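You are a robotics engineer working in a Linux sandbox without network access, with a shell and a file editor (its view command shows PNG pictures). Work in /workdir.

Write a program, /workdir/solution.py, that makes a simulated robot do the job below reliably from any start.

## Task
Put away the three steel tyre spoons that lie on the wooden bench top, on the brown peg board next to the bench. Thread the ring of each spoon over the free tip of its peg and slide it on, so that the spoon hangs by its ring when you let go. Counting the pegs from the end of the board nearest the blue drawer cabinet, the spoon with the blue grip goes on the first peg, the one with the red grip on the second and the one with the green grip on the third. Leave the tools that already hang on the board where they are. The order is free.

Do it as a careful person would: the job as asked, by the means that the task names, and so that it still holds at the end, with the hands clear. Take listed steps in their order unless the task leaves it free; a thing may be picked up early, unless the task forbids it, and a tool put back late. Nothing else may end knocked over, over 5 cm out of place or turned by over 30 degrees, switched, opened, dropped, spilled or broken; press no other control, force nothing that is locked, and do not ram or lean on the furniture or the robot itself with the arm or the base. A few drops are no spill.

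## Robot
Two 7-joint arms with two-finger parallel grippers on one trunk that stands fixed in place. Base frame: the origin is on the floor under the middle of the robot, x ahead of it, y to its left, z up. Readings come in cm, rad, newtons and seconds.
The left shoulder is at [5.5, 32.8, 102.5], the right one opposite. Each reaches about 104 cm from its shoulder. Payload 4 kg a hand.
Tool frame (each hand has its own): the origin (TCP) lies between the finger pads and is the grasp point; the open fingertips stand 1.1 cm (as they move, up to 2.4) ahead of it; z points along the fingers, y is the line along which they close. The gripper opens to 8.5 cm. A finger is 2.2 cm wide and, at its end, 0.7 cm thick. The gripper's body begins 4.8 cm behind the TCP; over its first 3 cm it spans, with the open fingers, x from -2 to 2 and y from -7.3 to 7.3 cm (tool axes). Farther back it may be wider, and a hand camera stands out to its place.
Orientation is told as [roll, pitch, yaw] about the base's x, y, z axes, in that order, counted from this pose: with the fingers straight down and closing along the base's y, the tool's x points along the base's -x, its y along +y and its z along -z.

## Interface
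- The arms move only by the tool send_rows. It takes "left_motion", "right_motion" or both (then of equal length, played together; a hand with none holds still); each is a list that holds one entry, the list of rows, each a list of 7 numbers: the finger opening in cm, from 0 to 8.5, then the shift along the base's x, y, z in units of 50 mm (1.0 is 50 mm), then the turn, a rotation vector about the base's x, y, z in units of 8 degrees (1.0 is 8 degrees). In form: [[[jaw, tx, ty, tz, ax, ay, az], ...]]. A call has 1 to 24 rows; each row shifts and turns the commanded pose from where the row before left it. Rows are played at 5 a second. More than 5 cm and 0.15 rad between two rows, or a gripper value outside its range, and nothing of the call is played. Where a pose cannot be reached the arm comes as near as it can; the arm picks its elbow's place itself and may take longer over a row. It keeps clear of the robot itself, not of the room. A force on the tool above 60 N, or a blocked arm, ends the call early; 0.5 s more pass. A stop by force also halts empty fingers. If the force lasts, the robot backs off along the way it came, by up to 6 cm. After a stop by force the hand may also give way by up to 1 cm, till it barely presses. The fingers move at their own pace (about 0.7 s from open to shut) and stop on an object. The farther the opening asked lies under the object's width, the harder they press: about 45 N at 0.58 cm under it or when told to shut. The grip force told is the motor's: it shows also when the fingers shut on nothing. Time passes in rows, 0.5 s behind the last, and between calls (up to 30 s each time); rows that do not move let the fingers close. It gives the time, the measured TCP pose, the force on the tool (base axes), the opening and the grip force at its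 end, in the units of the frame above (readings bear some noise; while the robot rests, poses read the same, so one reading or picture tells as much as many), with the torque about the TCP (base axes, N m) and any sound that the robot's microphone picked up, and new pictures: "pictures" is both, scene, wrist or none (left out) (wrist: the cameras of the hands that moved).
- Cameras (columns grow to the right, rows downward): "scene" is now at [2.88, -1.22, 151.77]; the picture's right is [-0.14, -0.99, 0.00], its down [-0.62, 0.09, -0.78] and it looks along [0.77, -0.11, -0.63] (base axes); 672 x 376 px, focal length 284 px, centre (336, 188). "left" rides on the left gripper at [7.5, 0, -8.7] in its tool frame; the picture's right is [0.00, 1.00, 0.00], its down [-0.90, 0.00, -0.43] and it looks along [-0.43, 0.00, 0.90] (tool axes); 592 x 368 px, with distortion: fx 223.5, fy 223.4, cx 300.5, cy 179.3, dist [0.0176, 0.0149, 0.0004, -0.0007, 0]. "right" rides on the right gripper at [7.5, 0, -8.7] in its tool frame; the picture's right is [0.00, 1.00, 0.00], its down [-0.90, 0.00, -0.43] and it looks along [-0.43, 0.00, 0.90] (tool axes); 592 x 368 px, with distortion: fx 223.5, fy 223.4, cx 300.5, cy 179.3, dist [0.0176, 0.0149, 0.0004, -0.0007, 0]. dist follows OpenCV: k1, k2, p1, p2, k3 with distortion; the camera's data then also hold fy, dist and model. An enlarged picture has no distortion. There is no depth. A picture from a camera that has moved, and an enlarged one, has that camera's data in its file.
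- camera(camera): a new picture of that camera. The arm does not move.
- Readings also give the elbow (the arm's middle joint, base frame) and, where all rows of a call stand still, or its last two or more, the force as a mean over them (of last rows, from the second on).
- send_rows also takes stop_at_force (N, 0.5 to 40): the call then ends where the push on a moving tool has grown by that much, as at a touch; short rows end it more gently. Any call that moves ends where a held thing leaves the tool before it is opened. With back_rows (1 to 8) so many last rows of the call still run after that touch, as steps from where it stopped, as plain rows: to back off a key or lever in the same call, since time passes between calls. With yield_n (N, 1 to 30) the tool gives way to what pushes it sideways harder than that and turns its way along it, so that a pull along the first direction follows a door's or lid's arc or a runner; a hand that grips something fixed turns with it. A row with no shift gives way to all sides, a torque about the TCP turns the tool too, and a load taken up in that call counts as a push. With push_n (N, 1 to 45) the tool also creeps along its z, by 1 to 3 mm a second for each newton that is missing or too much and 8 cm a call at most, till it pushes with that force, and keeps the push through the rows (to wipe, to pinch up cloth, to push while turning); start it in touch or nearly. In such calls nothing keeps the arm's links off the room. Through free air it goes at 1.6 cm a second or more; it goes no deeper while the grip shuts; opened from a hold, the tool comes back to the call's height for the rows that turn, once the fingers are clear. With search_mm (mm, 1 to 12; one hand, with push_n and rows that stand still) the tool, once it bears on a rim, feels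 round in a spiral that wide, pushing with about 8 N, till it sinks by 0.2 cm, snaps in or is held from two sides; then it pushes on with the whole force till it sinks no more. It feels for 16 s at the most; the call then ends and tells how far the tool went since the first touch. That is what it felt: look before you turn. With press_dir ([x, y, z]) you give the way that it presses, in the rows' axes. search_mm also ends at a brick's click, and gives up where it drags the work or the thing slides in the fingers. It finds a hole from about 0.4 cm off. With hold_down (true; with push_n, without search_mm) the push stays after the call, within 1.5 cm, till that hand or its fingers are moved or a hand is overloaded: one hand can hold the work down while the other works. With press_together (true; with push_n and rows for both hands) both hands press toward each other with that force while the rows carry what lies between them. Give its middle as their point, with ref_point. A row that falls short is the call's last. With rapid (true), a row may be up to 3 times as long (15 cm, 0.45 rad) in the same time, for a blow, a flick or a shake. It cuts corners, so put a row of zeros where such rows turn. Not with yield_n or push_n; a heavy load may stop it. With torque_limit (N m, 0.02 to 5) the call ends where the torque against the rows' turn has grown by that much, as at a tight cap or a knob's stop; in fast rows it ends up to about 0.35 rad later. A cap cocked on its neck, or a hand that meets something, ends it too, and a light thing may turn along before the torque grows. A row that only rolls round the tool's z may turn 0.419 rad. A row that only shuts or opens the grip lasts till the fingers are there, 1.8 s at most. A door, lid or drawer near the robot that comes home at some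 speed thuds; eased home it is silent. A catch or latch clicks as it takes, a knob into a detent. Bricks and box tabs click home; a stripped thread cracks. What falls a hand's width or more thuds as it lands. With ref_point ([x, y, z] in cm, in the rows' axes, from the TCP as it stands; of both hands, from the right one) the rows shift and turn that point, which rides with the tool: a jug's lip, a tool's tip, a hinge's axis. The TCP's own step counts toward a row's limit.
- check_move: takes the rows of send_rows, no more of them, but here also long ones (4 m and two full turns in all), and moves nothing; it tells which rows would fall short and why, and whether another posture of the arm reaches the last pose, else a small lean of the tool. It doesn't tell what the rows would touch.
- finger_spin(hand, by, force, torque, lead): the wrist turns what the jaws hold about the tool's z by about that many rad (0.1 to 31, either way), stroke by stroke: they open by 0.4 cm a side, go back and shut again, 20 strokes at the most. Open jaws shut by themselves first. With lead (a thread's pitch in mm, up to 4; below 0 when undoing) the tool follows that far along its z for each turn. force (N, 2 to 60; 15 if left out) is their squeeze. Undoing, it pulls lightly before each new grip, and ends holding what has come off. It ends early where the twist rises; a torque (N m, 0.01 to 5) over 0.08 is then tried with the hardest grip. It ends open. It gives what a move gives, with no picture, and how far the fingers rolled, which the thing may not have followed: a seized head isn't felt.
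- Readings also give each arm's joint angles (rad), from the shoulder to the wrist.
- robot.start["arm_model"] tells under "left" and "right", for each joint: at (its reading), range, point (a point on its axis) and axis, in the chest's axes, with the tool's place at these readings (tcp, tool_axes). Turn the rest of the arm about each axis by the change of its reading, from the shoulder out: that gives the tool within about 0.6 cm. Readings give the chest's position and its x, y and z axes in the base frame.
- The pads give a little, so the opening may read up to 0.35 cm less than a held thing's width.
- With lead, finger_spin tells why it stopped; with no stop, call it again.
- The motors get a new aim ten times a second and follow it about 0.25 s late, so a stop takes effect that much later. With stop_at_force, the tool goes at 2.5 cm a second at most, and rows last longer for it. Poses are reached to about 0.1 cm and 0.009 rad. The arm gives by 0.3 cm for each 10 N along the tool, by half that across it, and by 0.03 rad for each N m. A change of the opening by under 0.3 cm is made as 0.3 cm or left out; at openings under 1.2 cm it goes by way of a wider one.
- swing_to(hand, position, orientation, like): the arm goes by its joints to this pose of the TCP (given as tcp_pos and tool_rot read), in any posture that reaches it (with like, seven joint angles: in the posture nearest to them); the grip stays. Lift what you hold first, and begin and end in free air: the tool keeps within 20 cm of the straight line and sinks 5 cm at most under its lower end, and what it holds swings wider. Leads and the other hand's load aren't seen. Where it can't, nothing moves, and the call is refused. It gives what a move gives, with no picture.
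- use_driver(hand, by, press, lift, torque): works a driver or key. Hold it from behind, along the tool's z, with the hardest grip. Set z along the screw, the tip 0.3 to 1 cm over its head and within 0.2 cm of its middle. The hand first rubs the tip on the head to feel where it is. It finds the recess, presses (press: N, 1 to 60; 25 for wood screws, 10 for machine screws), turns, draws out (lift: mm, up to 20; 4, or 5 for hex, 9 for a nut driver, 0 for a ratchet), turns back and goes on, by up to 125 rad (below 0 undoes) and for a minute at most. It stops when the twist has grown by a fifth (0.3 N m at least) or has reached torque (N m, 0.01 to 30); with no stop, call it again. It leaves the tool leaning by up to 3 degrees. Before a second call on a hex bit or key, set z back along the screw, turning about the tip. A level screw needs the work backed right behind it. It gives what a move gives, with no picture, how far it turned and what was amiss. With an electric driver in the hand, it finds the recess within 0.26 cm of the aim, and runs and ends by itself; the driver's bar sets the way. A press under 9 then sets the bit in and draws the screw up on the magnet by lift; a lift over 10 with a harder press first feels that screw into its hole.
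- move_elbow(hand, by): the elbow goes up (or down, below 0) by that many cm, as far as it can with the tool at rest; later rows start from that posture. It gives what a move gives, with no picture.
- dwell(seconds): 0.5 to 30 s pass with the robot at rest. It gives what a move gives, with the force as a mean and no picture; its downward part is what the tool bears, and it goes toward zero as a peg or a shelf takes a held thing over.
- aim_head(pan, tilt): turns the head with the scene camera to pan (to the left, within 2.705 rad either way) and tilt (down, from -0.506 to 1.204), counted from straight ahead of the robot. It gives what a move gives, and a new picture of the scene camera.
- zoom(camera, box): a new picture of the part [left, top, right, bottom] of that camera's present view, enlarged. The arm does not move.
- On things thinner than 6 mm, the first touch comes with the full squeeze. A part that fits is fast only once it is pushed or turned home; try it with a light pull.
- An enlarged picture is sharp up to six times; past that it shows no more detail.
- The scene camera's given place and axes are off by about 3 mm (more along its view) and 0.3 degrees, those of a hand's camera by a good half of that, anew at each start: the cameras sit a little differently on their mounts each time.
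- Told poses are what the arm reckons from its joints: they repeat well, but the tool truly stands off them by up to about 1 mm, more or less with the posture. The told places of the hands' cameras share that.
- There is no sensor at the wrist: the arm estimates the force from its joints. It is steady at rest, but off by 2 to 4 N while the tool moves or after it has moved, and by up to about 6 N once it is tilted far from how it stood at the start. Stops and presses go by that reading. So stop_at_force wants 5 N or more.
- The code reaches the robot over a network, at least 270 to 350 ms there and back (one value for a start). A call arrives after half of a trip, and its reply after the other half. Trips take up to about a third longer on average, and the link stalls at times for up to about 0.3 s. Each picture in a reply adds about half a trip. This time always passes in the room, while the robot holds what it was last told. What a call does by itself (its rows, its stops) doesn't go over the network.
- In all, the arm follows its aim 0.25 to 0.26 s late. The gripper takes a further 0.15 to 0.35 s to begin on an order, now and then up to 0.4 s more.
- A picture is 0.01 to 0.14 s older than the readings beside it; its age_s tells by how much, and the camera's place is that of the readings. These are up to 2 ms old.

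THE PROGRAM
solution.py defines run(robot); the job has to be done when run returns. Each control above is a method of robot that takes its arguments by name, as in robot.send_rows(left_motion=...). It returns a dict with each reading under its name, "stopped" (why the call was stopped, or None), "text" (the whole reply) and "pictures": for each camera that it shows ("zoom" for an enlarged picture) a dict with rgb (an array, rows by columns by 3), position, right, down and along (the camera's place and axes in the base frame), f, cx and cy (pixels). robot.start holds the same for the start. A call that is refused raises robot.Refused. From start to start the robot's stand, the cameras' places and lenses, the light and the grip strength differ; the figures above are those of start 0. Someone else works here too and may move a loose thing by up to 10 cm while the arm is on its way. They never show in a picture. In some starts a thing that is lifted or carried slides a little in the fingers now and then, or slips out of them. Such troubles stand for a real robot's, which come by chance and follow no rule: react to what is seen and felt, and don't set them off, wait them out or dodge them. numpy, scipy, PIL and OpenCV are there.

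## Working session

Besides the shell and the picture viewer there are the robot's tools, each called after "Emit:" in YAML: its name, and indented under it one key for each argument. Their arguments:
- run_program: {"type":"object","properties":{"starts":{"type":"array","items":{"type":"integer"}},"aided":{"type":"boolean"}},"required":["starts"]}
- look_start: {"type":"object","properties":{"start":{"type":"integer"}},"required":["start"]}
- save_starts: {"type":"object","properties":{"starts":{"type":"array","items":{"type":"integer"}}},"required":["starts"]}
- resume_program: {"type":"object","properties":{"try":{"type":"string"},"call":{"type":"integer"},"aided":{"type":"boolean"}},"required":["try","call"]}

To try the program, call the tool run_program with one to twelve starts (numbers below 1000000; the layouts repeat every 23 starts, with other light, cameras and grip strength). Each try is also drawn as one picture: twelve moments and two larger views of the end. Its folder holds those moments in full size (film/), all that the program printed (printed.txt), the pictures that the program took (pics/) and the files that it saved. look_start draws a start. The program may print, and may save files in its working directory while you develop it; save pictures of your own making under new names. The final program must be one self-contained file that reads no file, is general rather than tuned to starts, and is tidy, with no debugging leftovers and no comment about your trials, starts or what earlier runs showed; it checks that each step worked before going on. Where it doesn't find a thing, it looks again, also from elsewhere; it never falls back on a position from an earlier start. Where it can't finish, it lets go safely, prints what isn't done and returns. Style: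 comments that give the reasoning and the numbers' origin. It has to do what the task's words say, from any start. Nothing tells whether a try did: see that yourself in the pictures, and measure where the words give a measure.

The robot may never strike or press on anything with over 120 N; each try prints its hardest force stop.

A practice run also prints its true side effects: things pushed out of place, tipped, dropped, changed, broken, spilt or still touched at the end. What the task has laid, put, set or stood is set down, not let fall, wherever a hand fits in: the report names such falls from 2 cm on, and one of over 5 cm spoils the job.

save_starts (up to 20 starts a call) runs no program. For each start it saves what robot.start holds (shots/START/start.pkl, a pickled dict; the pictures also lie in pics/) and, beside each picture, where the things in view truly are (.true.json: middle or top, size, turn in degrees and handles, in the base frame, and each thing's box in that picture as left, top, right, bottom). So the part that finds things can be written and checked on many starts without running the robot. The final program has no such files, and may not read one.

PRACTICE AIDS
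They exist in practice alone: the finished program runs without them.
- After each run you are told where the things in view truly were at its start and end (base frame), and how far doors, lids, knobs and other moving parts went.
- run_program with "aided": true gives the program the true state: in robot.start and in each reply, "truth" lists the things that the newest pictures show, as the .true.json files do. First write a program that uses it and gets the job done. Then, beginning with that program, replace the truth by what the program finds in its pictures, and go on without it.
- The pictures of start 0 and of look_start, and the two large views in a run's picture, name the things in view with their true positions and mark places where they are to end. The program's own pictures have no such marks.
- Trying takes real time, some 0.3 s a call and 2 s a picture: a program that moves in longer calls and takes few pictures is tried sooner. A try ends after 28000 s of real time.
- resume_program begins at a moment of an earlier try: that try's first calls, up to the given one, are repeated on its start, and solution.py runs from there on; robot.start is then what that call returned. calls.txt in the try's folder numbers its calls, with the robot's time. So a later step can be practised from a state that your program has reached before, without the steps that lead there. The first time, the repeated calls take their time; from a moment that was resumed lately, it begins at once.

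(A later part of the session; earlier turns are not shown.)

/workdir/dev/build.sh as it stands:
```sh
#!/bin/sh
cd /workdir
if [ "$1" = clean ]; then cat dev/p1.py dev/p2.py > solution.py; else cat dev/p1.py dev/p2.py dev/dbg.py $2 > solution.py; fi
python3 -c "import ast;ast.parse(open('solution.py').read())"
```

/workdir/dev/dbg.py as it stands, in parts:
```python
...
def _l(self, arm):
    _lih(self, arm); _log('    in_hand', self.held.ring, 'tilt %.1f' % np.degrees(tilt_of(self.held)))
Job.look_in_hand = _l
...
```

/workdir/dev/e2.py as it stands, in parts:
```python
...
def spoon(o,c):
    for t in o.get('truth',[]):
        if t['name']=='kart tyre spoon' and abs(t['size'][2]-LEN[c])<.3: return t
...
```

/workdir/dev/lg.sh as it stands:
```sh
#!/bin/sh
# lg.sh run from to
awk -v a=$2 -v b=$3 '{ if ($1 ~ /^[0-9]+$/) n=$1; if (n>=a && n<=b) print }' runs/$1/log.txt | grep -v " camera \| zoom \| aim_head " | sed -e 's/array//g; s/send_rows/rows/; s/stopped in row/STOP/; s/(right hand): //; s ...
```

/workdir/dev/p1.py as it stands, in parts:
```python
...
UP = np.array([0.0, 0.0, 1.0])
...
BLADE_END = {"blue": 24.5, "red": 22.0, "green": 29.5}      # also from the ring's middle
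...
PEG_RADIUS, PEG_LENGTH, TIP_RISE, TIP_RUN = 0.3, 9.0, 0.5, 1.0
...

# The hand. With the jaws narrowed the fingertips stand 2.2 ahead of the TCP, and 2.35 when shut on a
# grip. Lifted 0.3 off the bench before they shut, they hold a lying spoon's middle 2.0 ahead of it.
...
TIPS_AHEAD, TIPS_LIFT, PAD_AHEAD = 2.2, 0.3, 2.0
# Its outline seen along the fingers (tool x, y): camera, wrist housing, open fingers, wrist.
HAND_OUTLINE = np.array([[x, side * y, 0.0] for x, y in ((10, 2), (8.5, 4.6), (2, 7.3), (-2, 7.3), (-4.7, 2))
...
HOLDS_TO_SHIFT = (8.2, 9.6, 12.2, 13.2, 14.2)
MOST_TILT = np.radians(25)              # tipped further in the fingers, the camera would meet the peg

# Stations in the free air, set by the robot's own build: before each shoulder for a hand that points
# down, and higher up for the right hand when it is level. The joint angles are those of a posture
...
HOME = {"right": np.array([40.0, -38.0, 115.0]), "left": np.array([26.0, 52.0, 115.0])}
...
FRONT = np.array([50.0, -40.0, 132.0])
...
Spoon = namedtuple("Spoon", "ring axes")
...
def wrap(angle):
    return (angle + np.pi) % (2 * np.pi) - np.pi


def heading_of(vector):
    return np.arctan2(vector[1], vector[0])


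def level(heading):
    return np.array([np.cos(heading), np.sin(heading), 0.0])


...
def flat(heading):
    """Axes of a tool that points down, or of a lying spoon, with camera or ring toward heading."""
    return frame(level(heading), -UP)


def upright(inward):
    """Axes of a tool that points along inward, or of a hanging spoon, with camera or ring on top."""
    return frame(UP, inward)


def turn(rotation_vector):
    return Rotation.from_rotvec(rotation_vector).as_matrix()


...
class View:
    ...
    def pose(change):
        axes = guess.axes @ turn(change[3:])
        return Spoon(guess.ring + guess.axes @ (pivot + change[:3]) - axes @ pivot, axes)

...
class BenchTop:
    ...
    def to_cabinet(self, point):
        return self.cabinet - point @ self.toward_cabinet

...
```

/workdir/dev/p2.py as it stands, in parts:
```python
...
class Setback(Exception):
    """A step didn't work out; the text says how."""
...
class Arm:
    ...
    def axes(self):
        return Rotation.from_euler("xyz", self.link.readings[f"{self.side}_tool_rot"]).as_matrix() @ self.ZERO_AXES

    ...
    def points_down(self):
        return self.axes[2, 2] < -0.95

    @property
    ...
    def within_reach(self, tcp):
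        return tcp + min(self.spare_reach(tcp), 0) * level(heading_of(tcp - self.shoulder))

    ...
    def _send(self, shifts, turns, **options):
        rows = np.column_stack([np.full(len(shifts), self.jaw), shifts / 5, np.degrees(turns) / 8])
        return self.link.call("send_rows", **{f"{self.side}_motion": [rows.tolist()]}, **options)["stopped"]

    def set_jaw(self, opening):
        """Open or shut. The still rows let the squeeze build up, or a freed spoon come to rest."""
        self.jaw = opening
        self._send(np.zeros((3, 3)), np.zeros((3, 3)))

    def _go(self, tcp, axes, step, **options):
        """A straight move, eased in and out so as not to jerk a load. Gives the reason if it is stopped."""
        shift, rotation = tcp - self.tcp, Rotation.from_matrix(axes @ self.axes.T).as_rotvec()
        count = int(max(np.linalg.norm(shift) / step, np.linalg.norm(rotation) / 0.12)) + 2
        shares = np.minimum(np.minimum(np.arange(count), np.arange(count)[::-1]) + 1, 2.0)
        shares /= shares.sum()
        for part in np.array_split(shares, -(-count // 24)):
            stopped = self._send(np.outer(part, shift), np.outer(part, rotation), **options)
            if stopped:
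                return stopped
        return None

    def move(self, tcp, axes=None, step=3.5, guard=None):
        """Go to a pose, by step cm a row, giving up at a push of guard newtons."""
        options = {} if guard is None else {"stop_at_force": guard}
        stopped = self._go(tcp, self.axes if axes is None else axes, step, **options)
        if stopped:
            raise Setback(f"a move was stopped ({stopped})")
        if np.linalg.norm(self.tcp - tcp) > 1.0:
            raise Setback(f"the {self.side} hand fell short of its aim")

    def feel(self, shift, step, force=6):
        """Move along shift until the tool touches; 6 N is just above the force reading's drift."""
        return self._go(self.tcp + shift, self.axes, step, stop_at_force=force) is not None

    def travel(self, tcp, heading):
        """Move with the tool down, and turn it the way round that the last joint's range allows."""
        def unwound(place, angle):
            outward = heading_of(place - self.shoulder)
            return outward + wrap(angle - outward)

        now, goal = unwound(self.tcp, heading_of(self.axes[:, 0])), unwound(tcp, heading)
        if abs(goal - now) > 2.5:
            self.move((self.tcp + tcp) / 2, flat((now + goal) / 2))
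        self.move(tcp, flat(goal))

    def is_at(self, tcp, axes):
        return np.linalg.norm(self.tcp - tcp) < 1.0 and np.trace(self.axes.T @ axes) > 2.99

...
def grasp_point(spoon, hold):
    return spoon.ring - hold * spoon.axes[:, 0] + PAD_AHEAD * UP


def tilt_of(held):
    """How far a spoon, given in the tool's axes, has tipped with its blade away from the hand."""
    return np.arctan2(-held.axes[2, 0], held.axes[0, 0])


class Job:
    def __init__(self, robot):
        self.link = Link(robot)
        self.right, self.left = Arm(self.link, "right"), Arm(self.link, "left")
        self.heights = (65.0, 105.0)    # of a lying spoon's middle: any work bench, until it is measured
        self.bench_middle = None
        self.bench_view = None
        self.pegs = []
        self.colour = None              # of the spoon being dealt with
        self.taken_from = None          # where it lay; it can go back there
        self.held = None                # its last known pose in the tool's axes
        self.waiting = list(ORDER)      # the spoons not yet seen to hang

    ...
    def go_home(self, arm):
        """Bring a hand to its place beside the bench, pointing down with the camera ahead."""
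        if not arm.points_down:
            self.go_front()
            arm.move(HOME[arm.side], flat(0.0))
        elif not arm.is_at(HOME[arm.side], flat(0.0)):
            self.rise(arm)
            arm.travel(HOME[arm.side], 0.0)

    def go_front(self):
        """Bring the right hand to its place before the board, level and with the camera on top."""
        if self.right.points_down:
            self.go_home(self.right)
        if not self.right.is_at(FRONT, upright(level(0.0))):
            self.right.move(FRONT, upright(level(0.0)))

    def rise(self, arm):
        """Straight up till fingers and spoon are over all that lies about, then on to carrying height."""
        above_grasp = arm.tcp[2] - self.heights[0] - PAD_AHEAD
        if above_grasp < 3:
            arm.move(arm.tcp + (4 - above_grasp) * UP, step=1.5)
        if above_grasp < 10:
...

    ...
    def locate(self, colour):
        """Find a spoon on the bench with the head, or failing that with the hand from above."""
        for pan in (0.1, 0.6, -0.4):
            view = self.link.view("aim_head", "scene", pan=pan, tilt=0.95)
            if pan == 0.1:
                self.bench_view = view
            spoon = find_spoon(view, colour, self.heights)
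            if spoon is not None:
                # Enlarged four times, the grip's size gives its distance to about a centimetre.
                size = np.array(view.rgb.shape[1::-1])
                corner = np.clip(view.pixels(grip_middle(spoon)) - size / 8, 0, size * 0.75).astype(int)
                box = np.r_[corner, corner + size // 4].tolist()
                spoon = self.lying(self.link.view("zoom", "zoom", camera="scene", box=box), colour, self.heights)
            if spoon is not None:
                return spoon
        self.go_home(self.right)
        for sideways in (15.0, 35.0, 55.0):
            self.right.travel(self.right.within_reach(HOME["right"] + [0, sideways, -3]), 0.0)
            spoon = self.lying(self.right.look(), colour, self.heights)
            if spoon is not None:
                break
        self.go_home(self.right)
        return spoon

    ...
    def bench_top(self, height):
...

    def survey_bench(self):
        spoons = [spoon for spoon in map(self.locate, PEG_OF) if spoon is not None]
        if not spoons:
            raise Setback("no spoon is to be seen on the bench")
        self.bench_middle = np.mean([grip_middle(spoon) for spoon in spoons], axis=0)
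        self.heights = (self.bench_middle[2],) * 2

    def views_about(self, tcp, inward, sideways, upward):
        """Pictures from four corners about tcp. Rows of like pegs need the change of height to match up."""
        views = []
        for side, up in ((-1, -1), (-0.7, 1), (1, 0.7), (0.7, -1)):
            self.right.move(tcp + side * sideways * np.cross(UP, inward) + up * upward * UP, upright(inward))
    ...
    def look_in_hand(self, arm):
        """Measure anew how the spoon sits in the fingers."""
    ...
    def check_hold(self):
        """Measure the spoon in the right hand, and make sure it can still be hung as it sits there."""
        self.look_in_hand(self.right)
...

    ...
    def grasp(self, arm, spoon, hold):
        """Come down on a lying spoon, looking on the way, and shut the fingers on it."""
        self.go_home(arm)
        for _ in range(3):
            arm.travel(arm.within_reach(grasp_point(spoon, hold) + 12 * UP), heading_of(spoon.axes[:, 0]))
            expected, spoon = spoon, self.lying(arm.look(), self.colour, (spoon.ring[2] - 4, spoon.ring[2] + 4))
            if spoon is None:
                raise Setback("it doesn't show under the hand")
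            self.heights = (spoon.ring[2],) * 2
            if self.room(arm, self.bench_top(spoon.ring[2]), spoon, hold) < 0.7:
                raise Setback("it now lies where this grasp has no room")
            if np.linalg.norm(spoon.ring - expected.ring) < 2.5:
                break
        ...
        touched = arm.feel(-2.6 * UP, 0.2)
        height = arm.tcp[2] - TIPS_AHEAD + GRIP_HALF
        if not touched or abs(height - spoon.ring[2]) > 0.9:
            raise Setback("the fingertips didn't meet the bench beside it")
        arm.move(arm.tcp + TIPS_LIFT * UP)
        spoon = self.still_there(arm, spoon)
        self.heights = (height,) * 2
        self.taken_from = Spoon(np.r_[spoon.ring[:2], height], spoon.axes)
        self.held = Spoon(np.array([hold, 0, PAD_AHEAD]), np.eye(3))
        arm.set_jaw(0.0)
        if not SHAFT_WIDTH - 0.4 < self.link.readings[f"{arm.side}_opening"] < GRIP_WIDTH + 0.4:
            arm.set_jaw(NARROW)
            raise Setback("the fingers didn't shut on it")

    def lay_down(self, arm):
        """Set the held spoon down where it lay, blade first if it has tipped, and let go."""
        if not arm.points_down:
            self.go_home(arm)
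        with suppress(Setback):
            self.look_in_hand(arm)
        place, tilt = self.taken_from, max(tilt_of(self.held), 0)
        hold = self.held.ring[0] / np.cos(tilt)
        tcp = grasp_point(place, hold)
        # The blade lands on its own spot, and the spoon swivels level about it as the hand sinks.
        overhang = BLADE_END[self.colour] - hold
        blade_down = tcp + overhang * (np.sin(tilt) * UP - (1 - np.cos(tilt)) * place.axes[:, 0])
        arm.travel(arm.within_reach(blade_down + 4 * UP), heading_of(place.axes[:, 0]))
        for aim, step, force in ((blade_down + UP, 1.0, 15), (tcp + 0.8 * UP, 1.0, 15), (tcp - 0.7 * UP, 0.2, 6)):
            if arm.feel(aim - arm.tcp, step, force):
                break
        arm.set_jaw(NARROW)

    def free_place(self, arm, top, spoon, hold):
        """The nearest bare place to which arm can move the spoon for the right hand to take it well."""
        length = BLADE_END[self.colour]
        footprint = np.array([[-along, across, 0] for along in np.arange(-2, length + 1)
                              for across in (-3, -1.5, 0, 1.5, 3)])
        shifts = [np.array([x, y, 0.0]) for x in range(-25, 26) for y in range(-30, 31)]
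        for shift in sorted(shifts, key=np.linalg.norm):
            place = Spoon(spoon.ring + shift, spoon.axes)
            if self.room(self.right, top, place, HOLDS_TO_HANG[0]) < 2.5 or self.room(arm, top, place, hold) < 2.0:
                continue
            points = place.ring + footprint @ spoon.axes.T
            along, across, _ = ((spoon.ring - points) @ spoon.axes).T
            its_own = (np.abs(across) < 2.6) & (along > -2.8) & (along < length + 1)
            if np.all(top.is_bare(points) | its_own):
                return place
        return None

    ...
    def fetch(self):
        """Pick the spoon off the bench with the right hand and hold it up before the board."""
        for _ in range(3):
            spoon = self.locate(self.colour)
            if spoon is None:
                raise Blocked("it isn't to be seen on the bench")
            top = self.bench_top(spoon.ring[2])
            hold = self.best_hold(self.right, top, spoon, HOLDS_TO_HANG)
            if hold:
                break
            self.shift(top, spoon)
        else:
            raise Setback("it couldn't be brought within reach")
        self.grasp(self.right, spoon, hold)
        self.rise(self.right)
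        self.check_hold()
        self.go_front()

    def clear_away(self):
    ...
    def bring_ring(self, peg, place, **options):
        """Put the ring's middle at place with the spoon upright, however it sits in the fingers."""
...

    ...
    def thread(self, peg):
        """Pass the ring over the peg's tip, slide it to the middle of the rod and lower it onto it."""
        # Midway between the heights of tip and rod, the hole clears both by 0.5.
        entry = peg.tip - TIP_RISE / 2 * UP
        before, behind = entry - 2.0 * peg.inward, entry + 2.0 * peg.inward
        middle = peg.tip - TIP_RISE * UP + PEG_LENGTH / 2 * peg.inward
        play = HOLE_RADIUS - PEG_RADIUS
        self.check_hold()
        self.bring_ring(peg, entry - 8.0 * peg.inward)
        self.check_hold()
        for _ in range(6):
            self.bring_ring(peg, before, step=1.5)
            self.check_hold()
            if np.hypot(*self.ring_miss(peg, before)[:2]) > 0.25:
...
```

```bash
cd /workdir
python3 - <<'E'
s=open('dev/p1.py').read()
def rep(old,new):
    global s
    assert s.count(old)==1,old
    s=s.replace(old,new)
def cut(a,b,new):
    global s
    i=s.index(a); j=s.index(b,i)
    s=s[:i]+new+s[j:]
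cut("# The hand. With the jaws","# Its outline seen","""# The hand. With the jaws narrowed the fingertips stand 2.2 ahead of the TCP, and 0.2 more when shut
# on a grip. Lifted that much off the bench before they shut, they hold a spoon's middle 1.9 ahead.
NARROW, WIDE = 4.2, 8.5
TIPS_AHEAD, TIPS_LIFT, PAD_AHEAD = 2.2, 0.2, 1.9
""")
rep('''MOST_TILT = np.radians(25)              # tipped further in the fingers, the camera would meet the peg
''','''MOST_TILT = np.radians(25)              # tipped further in the fingers, the camera would meet the peg
MOST_CREEP = 0.45                       # toward the fingertips: half of what the pads cover of a grip
''')
open('dev/p1.py','w').write(s)

s=open('dev/p2.py').read()
rep('''        return self.axes[2, 2] < -0.95
''','''        return self.axes[2, 2] < -0.5
''')
cut('    def _go(self','    def move(self','''    def _angles(self, tcp, axes):
        """Heading and upward pitch of a pose. The last joint can turn the tool about half a turn to
        either side of the arm's own direction, so the heading is counted on from there."""
        outward = heading_of(tcp - self.shoulder)
        heading = heading_of(axes[:, 1]) + np.pi / 2
        return np.array([outward + wrap(heading - outward), np.arctan2(axes[2, 0], -axes[2, 2])])

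    def _go(self, tcp, axes, step, **options):
        """A straight move, eased in and out so as not to jerk a load. Gives the reason if it is stopped."""
        shift, angles = tcp - self.tcp, self._angles(self.tcp, self.axes)
        change = np.zeros(2) if axes is None else self._angles(tcp, axes) - angles
        count = int(max(np.linalg.norm(shift) / step, np.linalg.norm(change) / 0.12)) + 2      # 0.15 is the limit
        shares = np.minimum(np.minimum(np.arange(count), np.arange(count)[::-1]) + 1, 2.0)
        shares /= shares.sum()
        way = [self.axes] + [flat(heading) @ turn([0, pitch, 0])
                             for heading, pitch in angles + np.outer(np.cumsum(shares), change)]
        turns = Rotation.from_matrix([after @ before.T for before, after in zip(way, way[1:])]).as_rotvec()
        for part in np.array_split(np.arange(count), -(-count // 24)):
            stopped = self._send(np.outer(shares[part], shift), turns[part], **options)
            if stopped:
                return stopped
        return None

''')
rep("self._go(tcp, self.axes if axes is None else axes, step, **options)","self._go(tcp, axes, step, **options)")
rep("self._go(self.tcp + shift, self.axes, step, stop_at_force=force)","self._go(self.tcp + shift, None, step, stop_at_force=force)")
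cut('    def travel(self','    def is_at(self','')
rep("arm.travel(HOME[arm.side], 0.0)","arm.move(HOME[arm.side], flat(0.0))")
rep('self.right.travel(self.right.within_reach(HOME["right"] + [0, sideways, -3]), 0.0)','self.right.move(self.right.within_reach(HOME["right"] + [0, sideways, -3]))')
rep("arm.travel(arm.within_reach(grasp_point(spoon, hold) + 12 * UP), heading_of(spoon.axes[:, 0]))","arm.move(arm.within_reach(grasp_point(spoon, hold) + 12 * UP), spoon.axes)")
rep('''        self.bench_view = None
''','''        self.bench_view = None
        self.over_bench = None          # the TCP's place for a spoon that is held upright over the bench
''')
rep('''        self.heights = (self.bench_middle[2],) * 2
''','''        self.heights = (self.bench_middle[2],) * 2
        # 18 before the cabinets is mid-bench, and leaves room for the hand's outline before the knobs.
        top = self.bench_top(self.bench_middle[2])
        place = self.bench_middle + (top.to_cabinet(self.bench_middle) - 18) * top.toward_cabinet
        self.over_bench = np.r_[place[:2], FRONT[2]]
''')
rep('''class Job:
''','''def pad_depth(held):
    """How far ahead of the TCP such a spoon passes between the pads."""
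    return held.ring[2] + held.ring[0] * np.tan(tilt_of(held))


class Job:
''')
rep("self.held = Spoon(np.array([hold, 0, PAD_AHEAD]), np.eye(3))","self.held = Spoon((spoon.ring - arm.tcp) @ arm.axes, np.eye(3))")
cut('    def lay_down(self','    def free_place(self','''    def stand_up(self):
        """Lift the grasped spoon and turn it upright while it is still over the bench.

        Held flat, it would leave the fingertips by sliding less than a centimetre. Upright, it can
        slide the length of its grip, so only in that pose is it carried over the floor.
        """
        arm, seated = self.right, pad_depth(self.held)
        outward = heading_of(self.over_bench - arm.shoulder)
        arm.move(arm.tcp + 4 * UP, step=1.5)
        # Tipped while it points aside, the hand would bring the wrist up to the robot's head.
        if arm.axes[:, 0] @ level(outward) < 0.5:
            arm.move(np.r_[self.over_bench[:2], arm.tcp[2]], flat(outward))
        # The hand gains 25 a radian on this way, which is more than the longest blade sinks by.
        arm.move(self.over_bench, upright(level(outward)))
        self.check_hold()
        if pad_depth(self.held) - seated > MOST_CREEP:
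            raise Setback("it has slid out toward the fingertips")

    def lay_down(self, arm):
        """Set the held spoon down where it lay, blade first if it has tipped, and let go."""
        with suppress(Setback):
            self.look_in_hand(arm)
        place, tilt = self.taken_from, max(tilt_of(self.held), 0)
        hold = self.held.ring[0] / np.cos(tilt)
        tcp = grasp_point(place, hold)
        # The blade lands on its own spot, and the spoon swivels level about it as the hand sinks.
        overhang = BLADE_END[self.colour] - hold
        blade_down = tcp + overhang * (np.sin(tilt) * UP - (1 - np.cos(tilt)) * place.axes[:, 0])
        if not arm.points_down:
            outward = heading_of(self.over_bench - arm.shoulder)
            if arm.tcp[1] < FRONT[1] + 15:
                self.go_front()
            arm.move(self.over_bench, upright(level(outward)))
            arm.move(np.r_[self.over_bench[:2], blade_down[2] + 4], flat(outward))
        arm.move(arm.within_reach(blade_down + 3 * UP), place.axes)
        for aim, step, force in ((blade_down + UP, 1.0, 15), (tcp + 0.8 * UP, 1.0, 15), (tcp - 0.7 * UP, 0.2, 6)):
            if arm.feel(aim - arm.tcp, step, force):
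                break
        arm.set_jaw(NARROW)

''')
rep('''        self.rise(self.right)
        self.check_hold()
        self.go_front()
''','''        self.stand_up()
        self.go_front()
''')
rep('''        # Midway between the heights of tip and rod, the hole clears both by 0.5.
        entry = peg.tip - TIP_RISE / 2 * UP
        before, behind = entry - 2.0 * peg.inward, entry + 2.0 * peg.inward
''','''        # Sinking as it goes in, the hole passes the tip dead centre and then clears the rod by 0.4.
        passage = 2.0 * peg.inward - TIP_RISE / 2 * UP
        before, behind = peg.tip - passage, peg.tip + passage
''')
rep('''        self.check_hold()
        self.bring_ring(peg, entry - 8.0 * peg.inward)
''','''        self.bring_ring(peg, before - 6.0 * peg.inward)
''')
open('dev/p2.py','w').write(s)
s=open('dev/dbg.py').read()
s=s.replace("'tilt %.1f' % np.degrees(tilt_of(self.held)))","'tilt %.1f' % np.degrees(tilt_of(self.held)), 'depth %.2f' % pad_depth(self.held))")
open('dev/dbg.py','w').write(s)
E
dev/build.sh; grep -n "travel" solution.py
```

```text
(no output)
```

Emit:
run_program:
  starts: [11,4,3]

```text
start 11: the program ran to its end; ended at 820 s after 382 calls; force stops 0; side effects: none; picture: runs/012_start11/film.png
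truly, at the start (base frame, cm): kart tyre spoon middle [33.0, 1.9, 86.5], turned 0.0 degrees; third peg top [80.9, -54.1, 138.3], turned -90.0 degrees; kart tyre spoon middle [40.9, 22.0, 86.5], turned 90.0 degrees; second peg top [80.9, -45.5, 138.3], turned -90.0 degrees; kart tyre spoon middle [48.6, -3.0, 86.5], turned 90.0 degrees; first peg top [80.9, -36.9, 138.3], turned -90.0 degrees; shop rag middle [40.8, 40.2, 86.1], its own corners [[50.7, 29.8, 86.1], [51.3, 49.5, 86.1], [31.4, 50.2, 86.1], [30.8, 30.5, 86.1]], 100% lying open; green valve cap drawer middle [75.3, 31.5, 114.5], slid to 0.0 (shut 0.0, open 14.0); snap-in stem drawer middle [75.3, 31.5, 106.0], slid to 0.0 (shut 0.0, open 14.0); black valve cap drawer middle [75.3, 45.0, 114.5], slid to 0.0 (shut 0.0, open 14.0); seventy millimetre extension drawer middle [75.3, 45.0, 106.0], slid to 0.0 (shut 0.0, open 14.0); black bolt drawer middle [75.3, 31.5, 97.5], slid to 0.0 (shut 0.0, open 14.0); silver valve cap drawer middle [75.3, 18.0, 114.5], slid to 0.0 (shut 0.0, open 14.0); clamp-in stem drawer middle [75.3, 18.0, 106.0], slid to 0.0 (shut 0.0, open 14.0); chrome bolt drawer middle [75.3, 45.0, 97.5], slid to 0.0 (shut 0.0, open 14.0); wheel stud middle [74.9, 17.1, 98.1], turned -83.0 degrees
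truly, at the end (base frame, cm): kart tyre spoon middle [33.0, 1.9, 86.5], turned 0.0 degrees; third peg top [80.9, -54.1, 138.3], turned -90.0 degrees; kart tyre spoon middle [40.9, 22.0, 86.5], turned 90.0 degrees; second peg top [80.9, -45.5, 138.3], turned -90.0 degrees; kart tyre spoon middle [81.2, -36.9, 125.9], turned 90.0 degrees; first peg top [80.9, -36.9, 138.3], turned -90.0 degrees; shop rag middle [40.8, 40.2, 86.1], its own corners [[50.7, 29.8, 86.1], [51.3, 49.5, 86.1], [31.4, 50.2, 86.1], [30.8, 30.5, 86.1]], 100% lying open; hub nut spanner middle [81.5, -62.7, 122.3], turned -90.0 degrees; hub ring middle [38.0, 79.7, 86.5], turned -90.0 degrees; fifty millimetre extension drawer middle [75.3, -9.0, 114.5], slid to -0.0 (shut 0.0, open 14.0)
truly, parts that move: green valve cap drawer slides from 0 (shut) to 140 (open) mm: 0 at the start, 0 to 0 on the way, 0 at the end; snap-in stem drawer slides from 0 (shut) to 140 (open) mm: 0 at the start, 0 to 0 on the way, 0 at the end; black valve cap drawer slides from 0 (shut) to 140 (open) mm: 0 at the start, 0 to 0 on the way, 0 at the end; seventy millimetre extension drawer slides from 0 (shut) to 140 (open) mm: 0 at the start, 0 to 0 on the way, 0 at the end; black bolt drawer slides from 0 (shut) to 140 (open) mm: 0 at the start, 0 to 0 on the way, 0 at the end; silver valve cap drawer slides from 0 (shut) to 140 (open) mm: 0 at the start, 0 to 0 on the way, 0 at the end; clamp-in stem drawer slides from 0 (shut) to 140 (open) mm: 0 at the start, 0 to 0 on the way, 0 at the end; chrome bolt drawer slides from 0 (shut) to 140 (open) mm: 0 at the start, 0 to 0 on the way, 0 at the end
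green spoon: the right hand fell short of its aim
green spoon: the right hand fell short of its aim
green spoon: the right hand fell short of its aim
green spoon: the right hand fell short of its aim
green spoon: the right hand fell short of its aim
green spoon: the right hand fell short of its aim
red spoon: the right hand fell short of its aim
red spoon: the right hand fell short of its aim
red spoon: the right hand fell short of its aim
red spoon: the right hand fell short of its aim
red spoon: the right hand fell short of its aim
red spoon: the right hand fell short of its aim
green spoon: the right hand fell short of its aim
green spoon: the right hand fell short of its aim
green spoon: the right hand fell short of its aim
green spoon: the right hand fell short of its aim
green spoon: the right hand fell short of its aim
green spoon: the right hand fell short of its aim
red spoon: the right hand fell short of its aim
red spoon: the right hand fell short of its aim
red spoon: the right hand fell short of its aim
red spoon: the right hand fell short of its aim
red spoon: the right hand fell short of its aim
red spoon: the right hand fell short of its aim
green spoon: the right hand fell short of its aim
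green spoon: the right hand fell short of its aim
green spoon: the right hand fell short of its aim
green spoon: the right hand fell short of its aim
green spoon: the right hand fell short of its aim
green spoon: the right hand fell short of its aim
red spoon: the right hand fell short of its aim
red spoon: the right hand fell short of its aim
red spoon: the right hand fell short of its aim
red spoon: the right hand fell short of its aim
red spoon: the right hand fell short of its aim
red spoon: the right hand fell short of its aim
green spoon: the right hand fell short of its aim
green spoon: the right hand fell short of its aim
green spoon: the right hand fell short of its aim
green spoon: the right hand fell short of its aim
green spoon: the right hand fell short of its aim
green spoon: the right hand fell short of its aim
red spoon: the right hand fell short of its aim
red spoon: the right hand fell short of its aim
red spoon: the right hand fell short of its aim
red spoon: the right hand fell short of its aim
red spoon: the right hand fell short of its aim
red spoon: the right hand fell short of its aim
The blue spoon hangs on peg 1.
Not done: the red spoon is not on its peg.
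Not done: the green spoon is not on its peg.

start 4: the program ran to its end; ended at 589 s after 284 calls; force stops 0; side effects: none; picture: runs/012_start4/film.png
truly, at the start (base frame, cm): kart tyre spoon middle [28.0, 1.9, 86.5], turned 0.0 degrees; kart tyre spoon middle [35.9, 22.0, 86.5], turned 90.0 degrees; second peg top [75.9, -45.5, 138.3], turned -90.0 degrees; kart tyre spoon middle [43.6, -3.0, 86.5], turned 90.0 degrees; first peg top [75.9, -36.9, 138.3], turned -90.0 degrees; shop rag middle [35.8, 40.2, 86.1], its own corners [[45.7, 29.8, 86.1], [46.3, 49.5, 86.1], [26.4, 50.2, 86.1], [25.8, 30.5, 86.1]], 100% lying open; green valve cap drawer middle [70.3, 31.5, 114.5], slid to 0.0 (shut 0.0, open 14.0); snap-in stem drawer middle [70.3, 31.5, 106.0], slid to 0.0 (shut 0.0, open 14.0); black valve cap drawer middle [70.3, 45.0, 114.5], slid to 0.0 (shut 0.0, open 14.0); seventy millimetre extension drawer middle [70.3, 45.0, 106.0], slid to -0.0 (shut 0.0, open 14.0); wheel bolt middle [69.8, 32.2, 97.8], turned -104.0 degrees; black bolt drawer middle [70.3, 31.5, 97.5], slid to 0.0 (shut 0.0, open 14.0); silver valve cap drawer middle [70.3, 18.0, 114.5], slid to 0.0 (shut 0.0, open 14.0); clamp-in stem drawer middle [70.3, 18.0, 106.0], slid to 0.0 (shut 0.0, open 14.0); wheel bolt middle [69.8, 45.4, 97.8], turned -90.0 degrees; chrome bolt drawer middle [70.3, 45.0, 97.5], slid to 0.0 (shut 0.0, open 14.0)
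truly, at the end (base frame, cm): kart tyre spoon middle [76.2, -54.1, 123.4], turned 90.0 degrees; third peg top [75.9, -54.1, 138.3], turned -90.0 degrees; kart tyre spoon middle [35.9, 22.0, 86.5], turned 90.0 degrees; second peg top [75.9, -45.5, 138.3], turned -90.0 degrees; kart tyre spoon middle [50.8, 14.5, 86.5], turned 142.0 degrees; first peg top [75.9, -36.9, 138.3], turned -90.0 degrees; shop rag middle [35.8, 40.2, 86.1], its own corners [[45.7, 29.8, 86.1], [46.3, 49.5, 86.1], [26.4, 50.2, 86.1], [25.8, 30.5, 86.1]], 100% lying open; hub nut spanner middle [76.5, -62.7, 122.3], turned -90.0 degrees; hub ring middle [33.0, 79.7, 86.5], turned -90.0 degrees; fifty millimetre extension drawer middle [70.3, -9.0, 114.5], slid to 0.0 (shut 0.0, open 14.0); valve extension middle [69.2, -9.0, 113.0], turned -104.0 degrees; black valve cap drawer middle [70.3, 45.0, 114.5], slid to 0.0 (shut 0.0, open 14.0)
truly, parts that move: green valve cap drawer slides from 0 (shut) to 140 (open) mm: 0 at the start, 0 to 0 on the way, 0 at the end; snap-in stem drawer slides from 0 (shut) to 140 (open) mm: 0 at the start, 0 to 0 on the way, 0 at the end; black valve cap drawer slides from 0 (shut) to 140 (open) mm: 0 at the start, 0 to 0 on the way, 0 at the end; seventy millimetre extension drawer slides from 0 (shut) to 140 (open) mm: -0 at the start, -0 to -0 on the way, -0 at the end; black bolt drawer slides from 0 (shut) to 140 (open) mm: 0 at the start, 0 to 0 on the way, 0 at the end; silver valve cap drawer slides from 0 (shut) to 140 (open) mm: 0 at the start, 0 to 0 on the way, 0 at the end; clamp-in stem drawer slides from 0 (shut) to 140 (open) mm: 0 at the start, 0 to 0 on the way, 0 at the end; chrome bolt drawer slides from 0 (shut) to 140 (open) mm: 0 at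 the start, 0 to 0 on the way, 0 at the end
blue spoon: a move was stopped (stopped in row 8 (right hand): the held thing left the tool; the commanded pose is now the measured one)
blue spoon: a move was stopped (stopped in row 15 (right hand): the held thing left the tool; the commanded pose is now the measured one)
blue spoon: there is no room to take it where it lies, nor to move it
green spoon: it has slid too far in the fingers
red spoon: the right hand fell short of its aim
red spoon: the right hand fell short of its aim
red spoon: the right hand fell short of its aim
red spoon: the right hand fell short of its aim
red spoon: the right hand fell short of its aim
red spoon: the right hand fell short of its aim
blue spoon: there is no room to take it where it lies, nor to move it
red spoon: the right hand fell short of its aim
red spoon: the right hand fell short of its aim
red spoon: the right hand fell short of its aim
red spoon: the right hand fell short of its aim
red spoon: the right hand fell short of its aim
red spoon: the right hand fell short of its aim
blue spoon: there is no room to take it where it lies, nor to move it
red spoon: the right hand fell short of its aim
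red spoon: the right hand fell short of its aim
red spoon: the right hand fell short of its aim
red spoon: the right hand fell short of its aim
red spoon: the right hand fell short of its aim
red spoon: the right hand fell short of its aim
blue spoon: there is no room to take it where it lies, nor to move it
red spoon: the right hand fell short of its aim
red spoon: the right hand fell short of its aim
red spoon: the right hand fell short of its aim
red spoon: the right hand fell short of its aim
red spoon: the right hand fell short of its aim
red spoon: the right hand fell short of its aim
Not done: the blue spoon is not on its peg.
Not done: the red spoon is not on its peg.
The green spoon hangs on peg 3.

start 3: the program ran to its end; ended at 1508 s after 729 calls; force stops 0; side effects: none; picture: runs/012_start3/film.png
truly, at the start (base frame, cm): kart tyre spoon middle [33.0, -3.1, 86.5], turned 0.0 degrees; kart tyre spoon middle [40.9, 17.0, 86.5], turned 90.0 degrees; second peg top [80.9, -50.5, 138.3], turned -90.0 degrees; kart tyre spoon middle [48.6, -8.0, 86.5], turned 90.0 degrees; first peg top [80.9, -41.9, 138.3], turned -90.0 degrees; shop rag middle [40.8, 35.2, 86.1], its own corners [[50.7, 24.8, 86.1], [51.3, 44.5, 86.1], [31.4, 45.2, 86.1], [30.8, 25.5, 86.1]], 100% lying open; black valve cap drawer middle [75.3, 40.0, 114.5], slid to 0.0 (shut 0.0, open 14.0); green valve cap drawer middle [75.3, 26.5, 114.5], slid to 0.0 (shut 0.0, open 14.0); seventy millimetre extension drawer middle [75.3, 40.0, 106.0], slid to -0.0 (shut 0.0, open 14.0); snap-in stem drawer middle [75.3, 26.5, 106.0], slid to 0.0 (shut 0.0, open 14.0); chrome bolt drawer middle [75.3, 40.0, 97.5], slid to 0.0 (shut 0.0, open 14.0); black bolt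 drawer middle [75.3, 26.5, 97.5], slid to 0.0 (shut 0.0, open 14.0); fifty millimetre extension drawer middle [75.3, -14.0, 114.5], slid to -0.0 (shut 0.0, open 14.0); silver valve cap drawer middle [75.3, 13.0, 114.5], slid to 0.0 (shut 0.0, open 14.0); black nut drawer middle [75.3, -14.0, 106.0], slid to 0.0 (shut 0.0, open 14.0); clamp-in stem drawer middle [75.3, 13.0, 106.0], slid to 0.0 (shut 0.0, open 14.0)
truly, at the end (base frame, cm): kart tyre spoon middle [34.8, -2.7, 86.5], turned 5.0 degrees; third peg top [80.9, -59.1, 138.3], turned -90.0 degrees; kart tyre spoon middle [40.9, 17.0, 86.5], turned 90.0 degrees; second peg top [80.9, -50.5, 138.3], turned -90.0 degrees; kart tyre spoon middle [81.1, -41.9, 125.9], turned 90.0 degrees; first peg top [80.9, -41.9, 138.3], turned -90.0 degrees; shop rag middle [40.8, 35.2, 86.1], its own corners [[50.7, 24.8, 86.1], [51.3, 44.5, 86.1], [31.4, 45.2, 86.1], [30.8, 25.5, 86.1]], 100% lying open; hub ring middle [38.0, 74.7, 86.5], turned -90.0 degrees; fifty millimetre extension drawer middle [75.3, -14.0, 114.5], slid to -0.0 (shut 0.0, open 14.0); hub nut spanner middle [81.5, -67.7, 122.3], turned -90.0 degrees; black nut drawer middle [75.3, -14.0, 106.0], slid to 0.0 (shut 0.0, open 14.0)
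truly, parts that move: black valve cap drawer slides from 0 (shut) to 140 (open) mm: 0 at the start, 0 to 0 on the way, 0 at the end; green valve cap drawer slides from 0 (shut) to 140 (open) mm: 0 at the start, 0 to 0 on the way, 0 at the end; seventy millimetre extension drawer slides from 0 (shut) to 140 (open) mm: -0 at the start, -0 to -0 on the way, -0 at the end; snap-in stem drawer slides from 0 (shut) to 140 (open) mm: 0 at the start, 0 to 0 on the way, 0 at the end; chrome bolt drawer slides from 0 (shut) to 140 (open) mm: 0 at the start, 0 to 0 on the way, 0 at the end; black bolt drawer slides from 0 (shut) to 140 (open) mm: 0 at the start, 0 to 0 on the way, 0 at the end; fifty millimetre extension drawer slides from 0 (shut) to 140 (open) mm: -0 at the start, -0 to -0 on the way, -0 at the end; silver valve cap drawer slides from 0 (shut) to 140 (open) mm: 0 at the start, 0 to 0 on the way, 0 at the end
ort of its aim
green spoon: the right hand fell short of its aim
red spoon: the right hand fell short of its aim
red spoon: the right hand fell short of its aim
red spoon: the right hand fell short of its aim
red spoon: the right hand fell short of its aim
red spoon: the right hand fell short of its aim
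red spoon: the right hand fell short of its aim
green spoon: the right hand fell short of its aim
green spoon: the right hand fell short of its aim
green spoon: the right hand fell short of its aim
green spoon: the right hand fell short of its aim
green spoon: the right hand fell short of its aim
green spoon: a move was stopped (stopped in row 4 (right hand): the held thing left the tool; the commanded pose is now the measured one)
red spoon: the right hand fell short of its aim
red spoon: the right hand fell short of its aim
red spoon: the right hand fell short of its aim
red spoon: the right hand fell short of its aim
red spoon: the right hand fell short of its aim
red spoon: the right hand fell short of its aim
green spoon: the right hand fell short of its aim
green spoon: the right hand fell short of its aim
green spoon: the right hand fell short of its aim
green spoon: the right hand fell short of its aim
green spoon: the right hand fell short of its aim
green spoon: the right hand fell short of its aim
red spoon: the right hand fell short of its aim
red spoon: the right hand fell short of its aim
red spoon: the right hand fell short of its aim
red spoon: the right hand fell short of its aim
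red spoon: the right hand fell short of its aim
red spoon: the right hand fell short of its aim
green spoon: a move was stopped (stopped in row 4 (right hand): the held thing left the tool; the commanded pose is now the measured one)
green spoon: the right hand fell short of its aim
green spoon: a move was stopped (stopped in row 4 (right hand): the held thing left the tool; the commanded pose is now the measured one)
green spoon: the right hand fell short of its aim
green spoon: the right hand fell short of its aim
green spoon: the right hand fell short of its aim
red spoon: the right hand fell short of its aim
red spoon: the right hand fell short of its aim
red spoon: the right hand fell short of its aim
red spoon: the right hand fell short of its aim
red spoon: the right hand fell short of its aim
red spoon: the right hand fell short of its aim
The blue spoon hangs on peg 1.
Not done: the red spoon is not on its peg.
Not done: the green spoon is not on its peg.
```

```bash
cd /workdir && for s in 11 4 3; do echo == $s; n=$(grep -n "fell short" runs/012_start$s/log.txt | head -1 | cut -d: -f1); sed -n "$((n-9)),$((n+3))p" runs/012_start$s/log.txt | grep -v " camera \|zoom\|aim_head\|lying" | sed -e 's/array//g; s/  */ /g' | cut -c1-140; done
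```

```text
== 11
 locate ['green'] -> ('ring', ([ 33.05, -11.8 , 86.7 ]), 'u', ([ 0.02, -1. , 0. ]))
 best_hold [] -> 8.2
61 send_rows r 118.0 [40.03, -38.01, 115.13] F [-0.4, 0.7, -0.7] w 8.53 0.1 q [ 1.83 -0.47 1.36 1.48 0.47 1.75 -0.4 ] 
62 send_rows r 122.0 [33.01, -3.59, 100.47] F [-2.7, 1.0, -0.4] w 8.53 0.1 q [ 3.07 -0.52 1.84 1.72 0.52 1.31 -2.89] 
64 send_rows r 125.7 [32.96, -3.83, 95.28] F [0.4, 1.3, 0.4] w 4.2 0.0 q [ 3.06 -0.66 1.77 1.84 0.69 1.23 -3.07] 
>> green spoon: the right hand fell short of its aim
65 send_rows r 127.1 [32.97, -3.8, 101.1] F [0.0, 0.6, -0.3] w 4.2 0.1 q [ 3.02 -0.56 1.75 1.72 0.56 1.35 -2.94] 
66 send_rows r 131.1 [40.01, -38.0, 114.96] F [-0.5, 0.5, -0.6] w 4.2 0.1 q [ 2.1 -0.84 1. 1.48 0.79 2.05 -0.86] 
== 4
 hangs ['green'] -> True
124 send_rows r 260.5 [50.02, -40.01, 132.0] F [1.4, 3.5, 1.4] w 8.5 0.1 q [ 1.38 0.6 2.63 2.27 1.25 -1.37 -1.42] 
 locate ['red'] -> ('ring', ([45.94, 21.9 , 86.56]), 'u', ([1. , 0.01, 0. ]))
 best_hold [] -> 8.2
127 send_rows r 266.4 [40.02, -38.03, 114.93] F [1.3, 0.7, 1.7] w 8.5 0.0 q [ 0.93 0.61 1.99 1.48 2.56 -1.89 -2.2 ] 
128 send_rows r 269.9 [38.41, 2.32, 105.07] F [1.1, 0.7, -0.2] w 8.5 0.1 q [ 1.5 1.08 2. 1.34 2.02 -2.05 -3.06] 
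>> red spoon: the right hand fell short of its aim
129 send_rows r 273.5 [39.98, -38.01, 115.07] F [2.5, 1.1, 0.1] w 8.5 0.1 q [ 1. 0.5 1.89 1.48 2.65 -1.8 -2.33] 
== 3
 still_there [] -> ('ring', ([ 33.05, -16.87, 86.63]), 'u', ([ 0., -1., 0.]))
74 send_rows r 150.8 [33.06, -8.71, 89.7] F [-1.2, 0.9, 1.7] w 4.24 0.0 q [ 3.06 -0.52 2.08 2.03 0.57 0.93 -2.85] 
75 send_rows r 153.6 [33.1, -8.7, 88.22] F [-0.7, -1.1, 2.0] w 4.24 0.1 q [ 3.06 -0.57 2.07 2.05 0.65 0.91 -2.93] stopped in row 10 (right h
76 send_rows r 154.9 [33.08, -8.72, 88.43] F [-1.7, -0.1, 0.8] w 4.24 0.1 q [ 3.06 -0.57 2.06 2.05 0.64 0.92 -2.92] 
 still_there [] -> ('ring', ([ 33.04, -16.88, 86.63]), 'u', ([-0., -1., 0.]))
78 send_rows r 157.5 [33.07, -8.71, 88.41] F [-1.9, -0.2, 0.2] w 2.4 19.7 q [ 3.06 -0.57 2.06 2.05 0.64 0.92 -2.92] 
79 send_rows r 159.9 [33.08, -8.75, 92.36] F [-0.4, 0.9, -2.6] w 2.4 20.2 q [ 2.99 -0.51 1.98 1.98 0.55 1.02 -2.85] 
80 send_rows r 163.8 [45.26, -3.32, 92.35] F [-3.3, 0.3, -2.7] w 2.4 19.9 q [ 3.06 -1.07 1.59 1.57 1.07 1.55 -1.49] 
>> green spoon: the right hand fell short of its aim
 in_hand [ 8.08 -0.03 1.21] tilt 4.8 depth 1.90
82 send_rows r 167.9 [33.02, -8.69, 93.25] F [-0.7, 0.5, -2.7] w 2.4 20.0 q [ 2.93 -0.58 1.82 1.97 0.63 1.1 -2.94] 
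```

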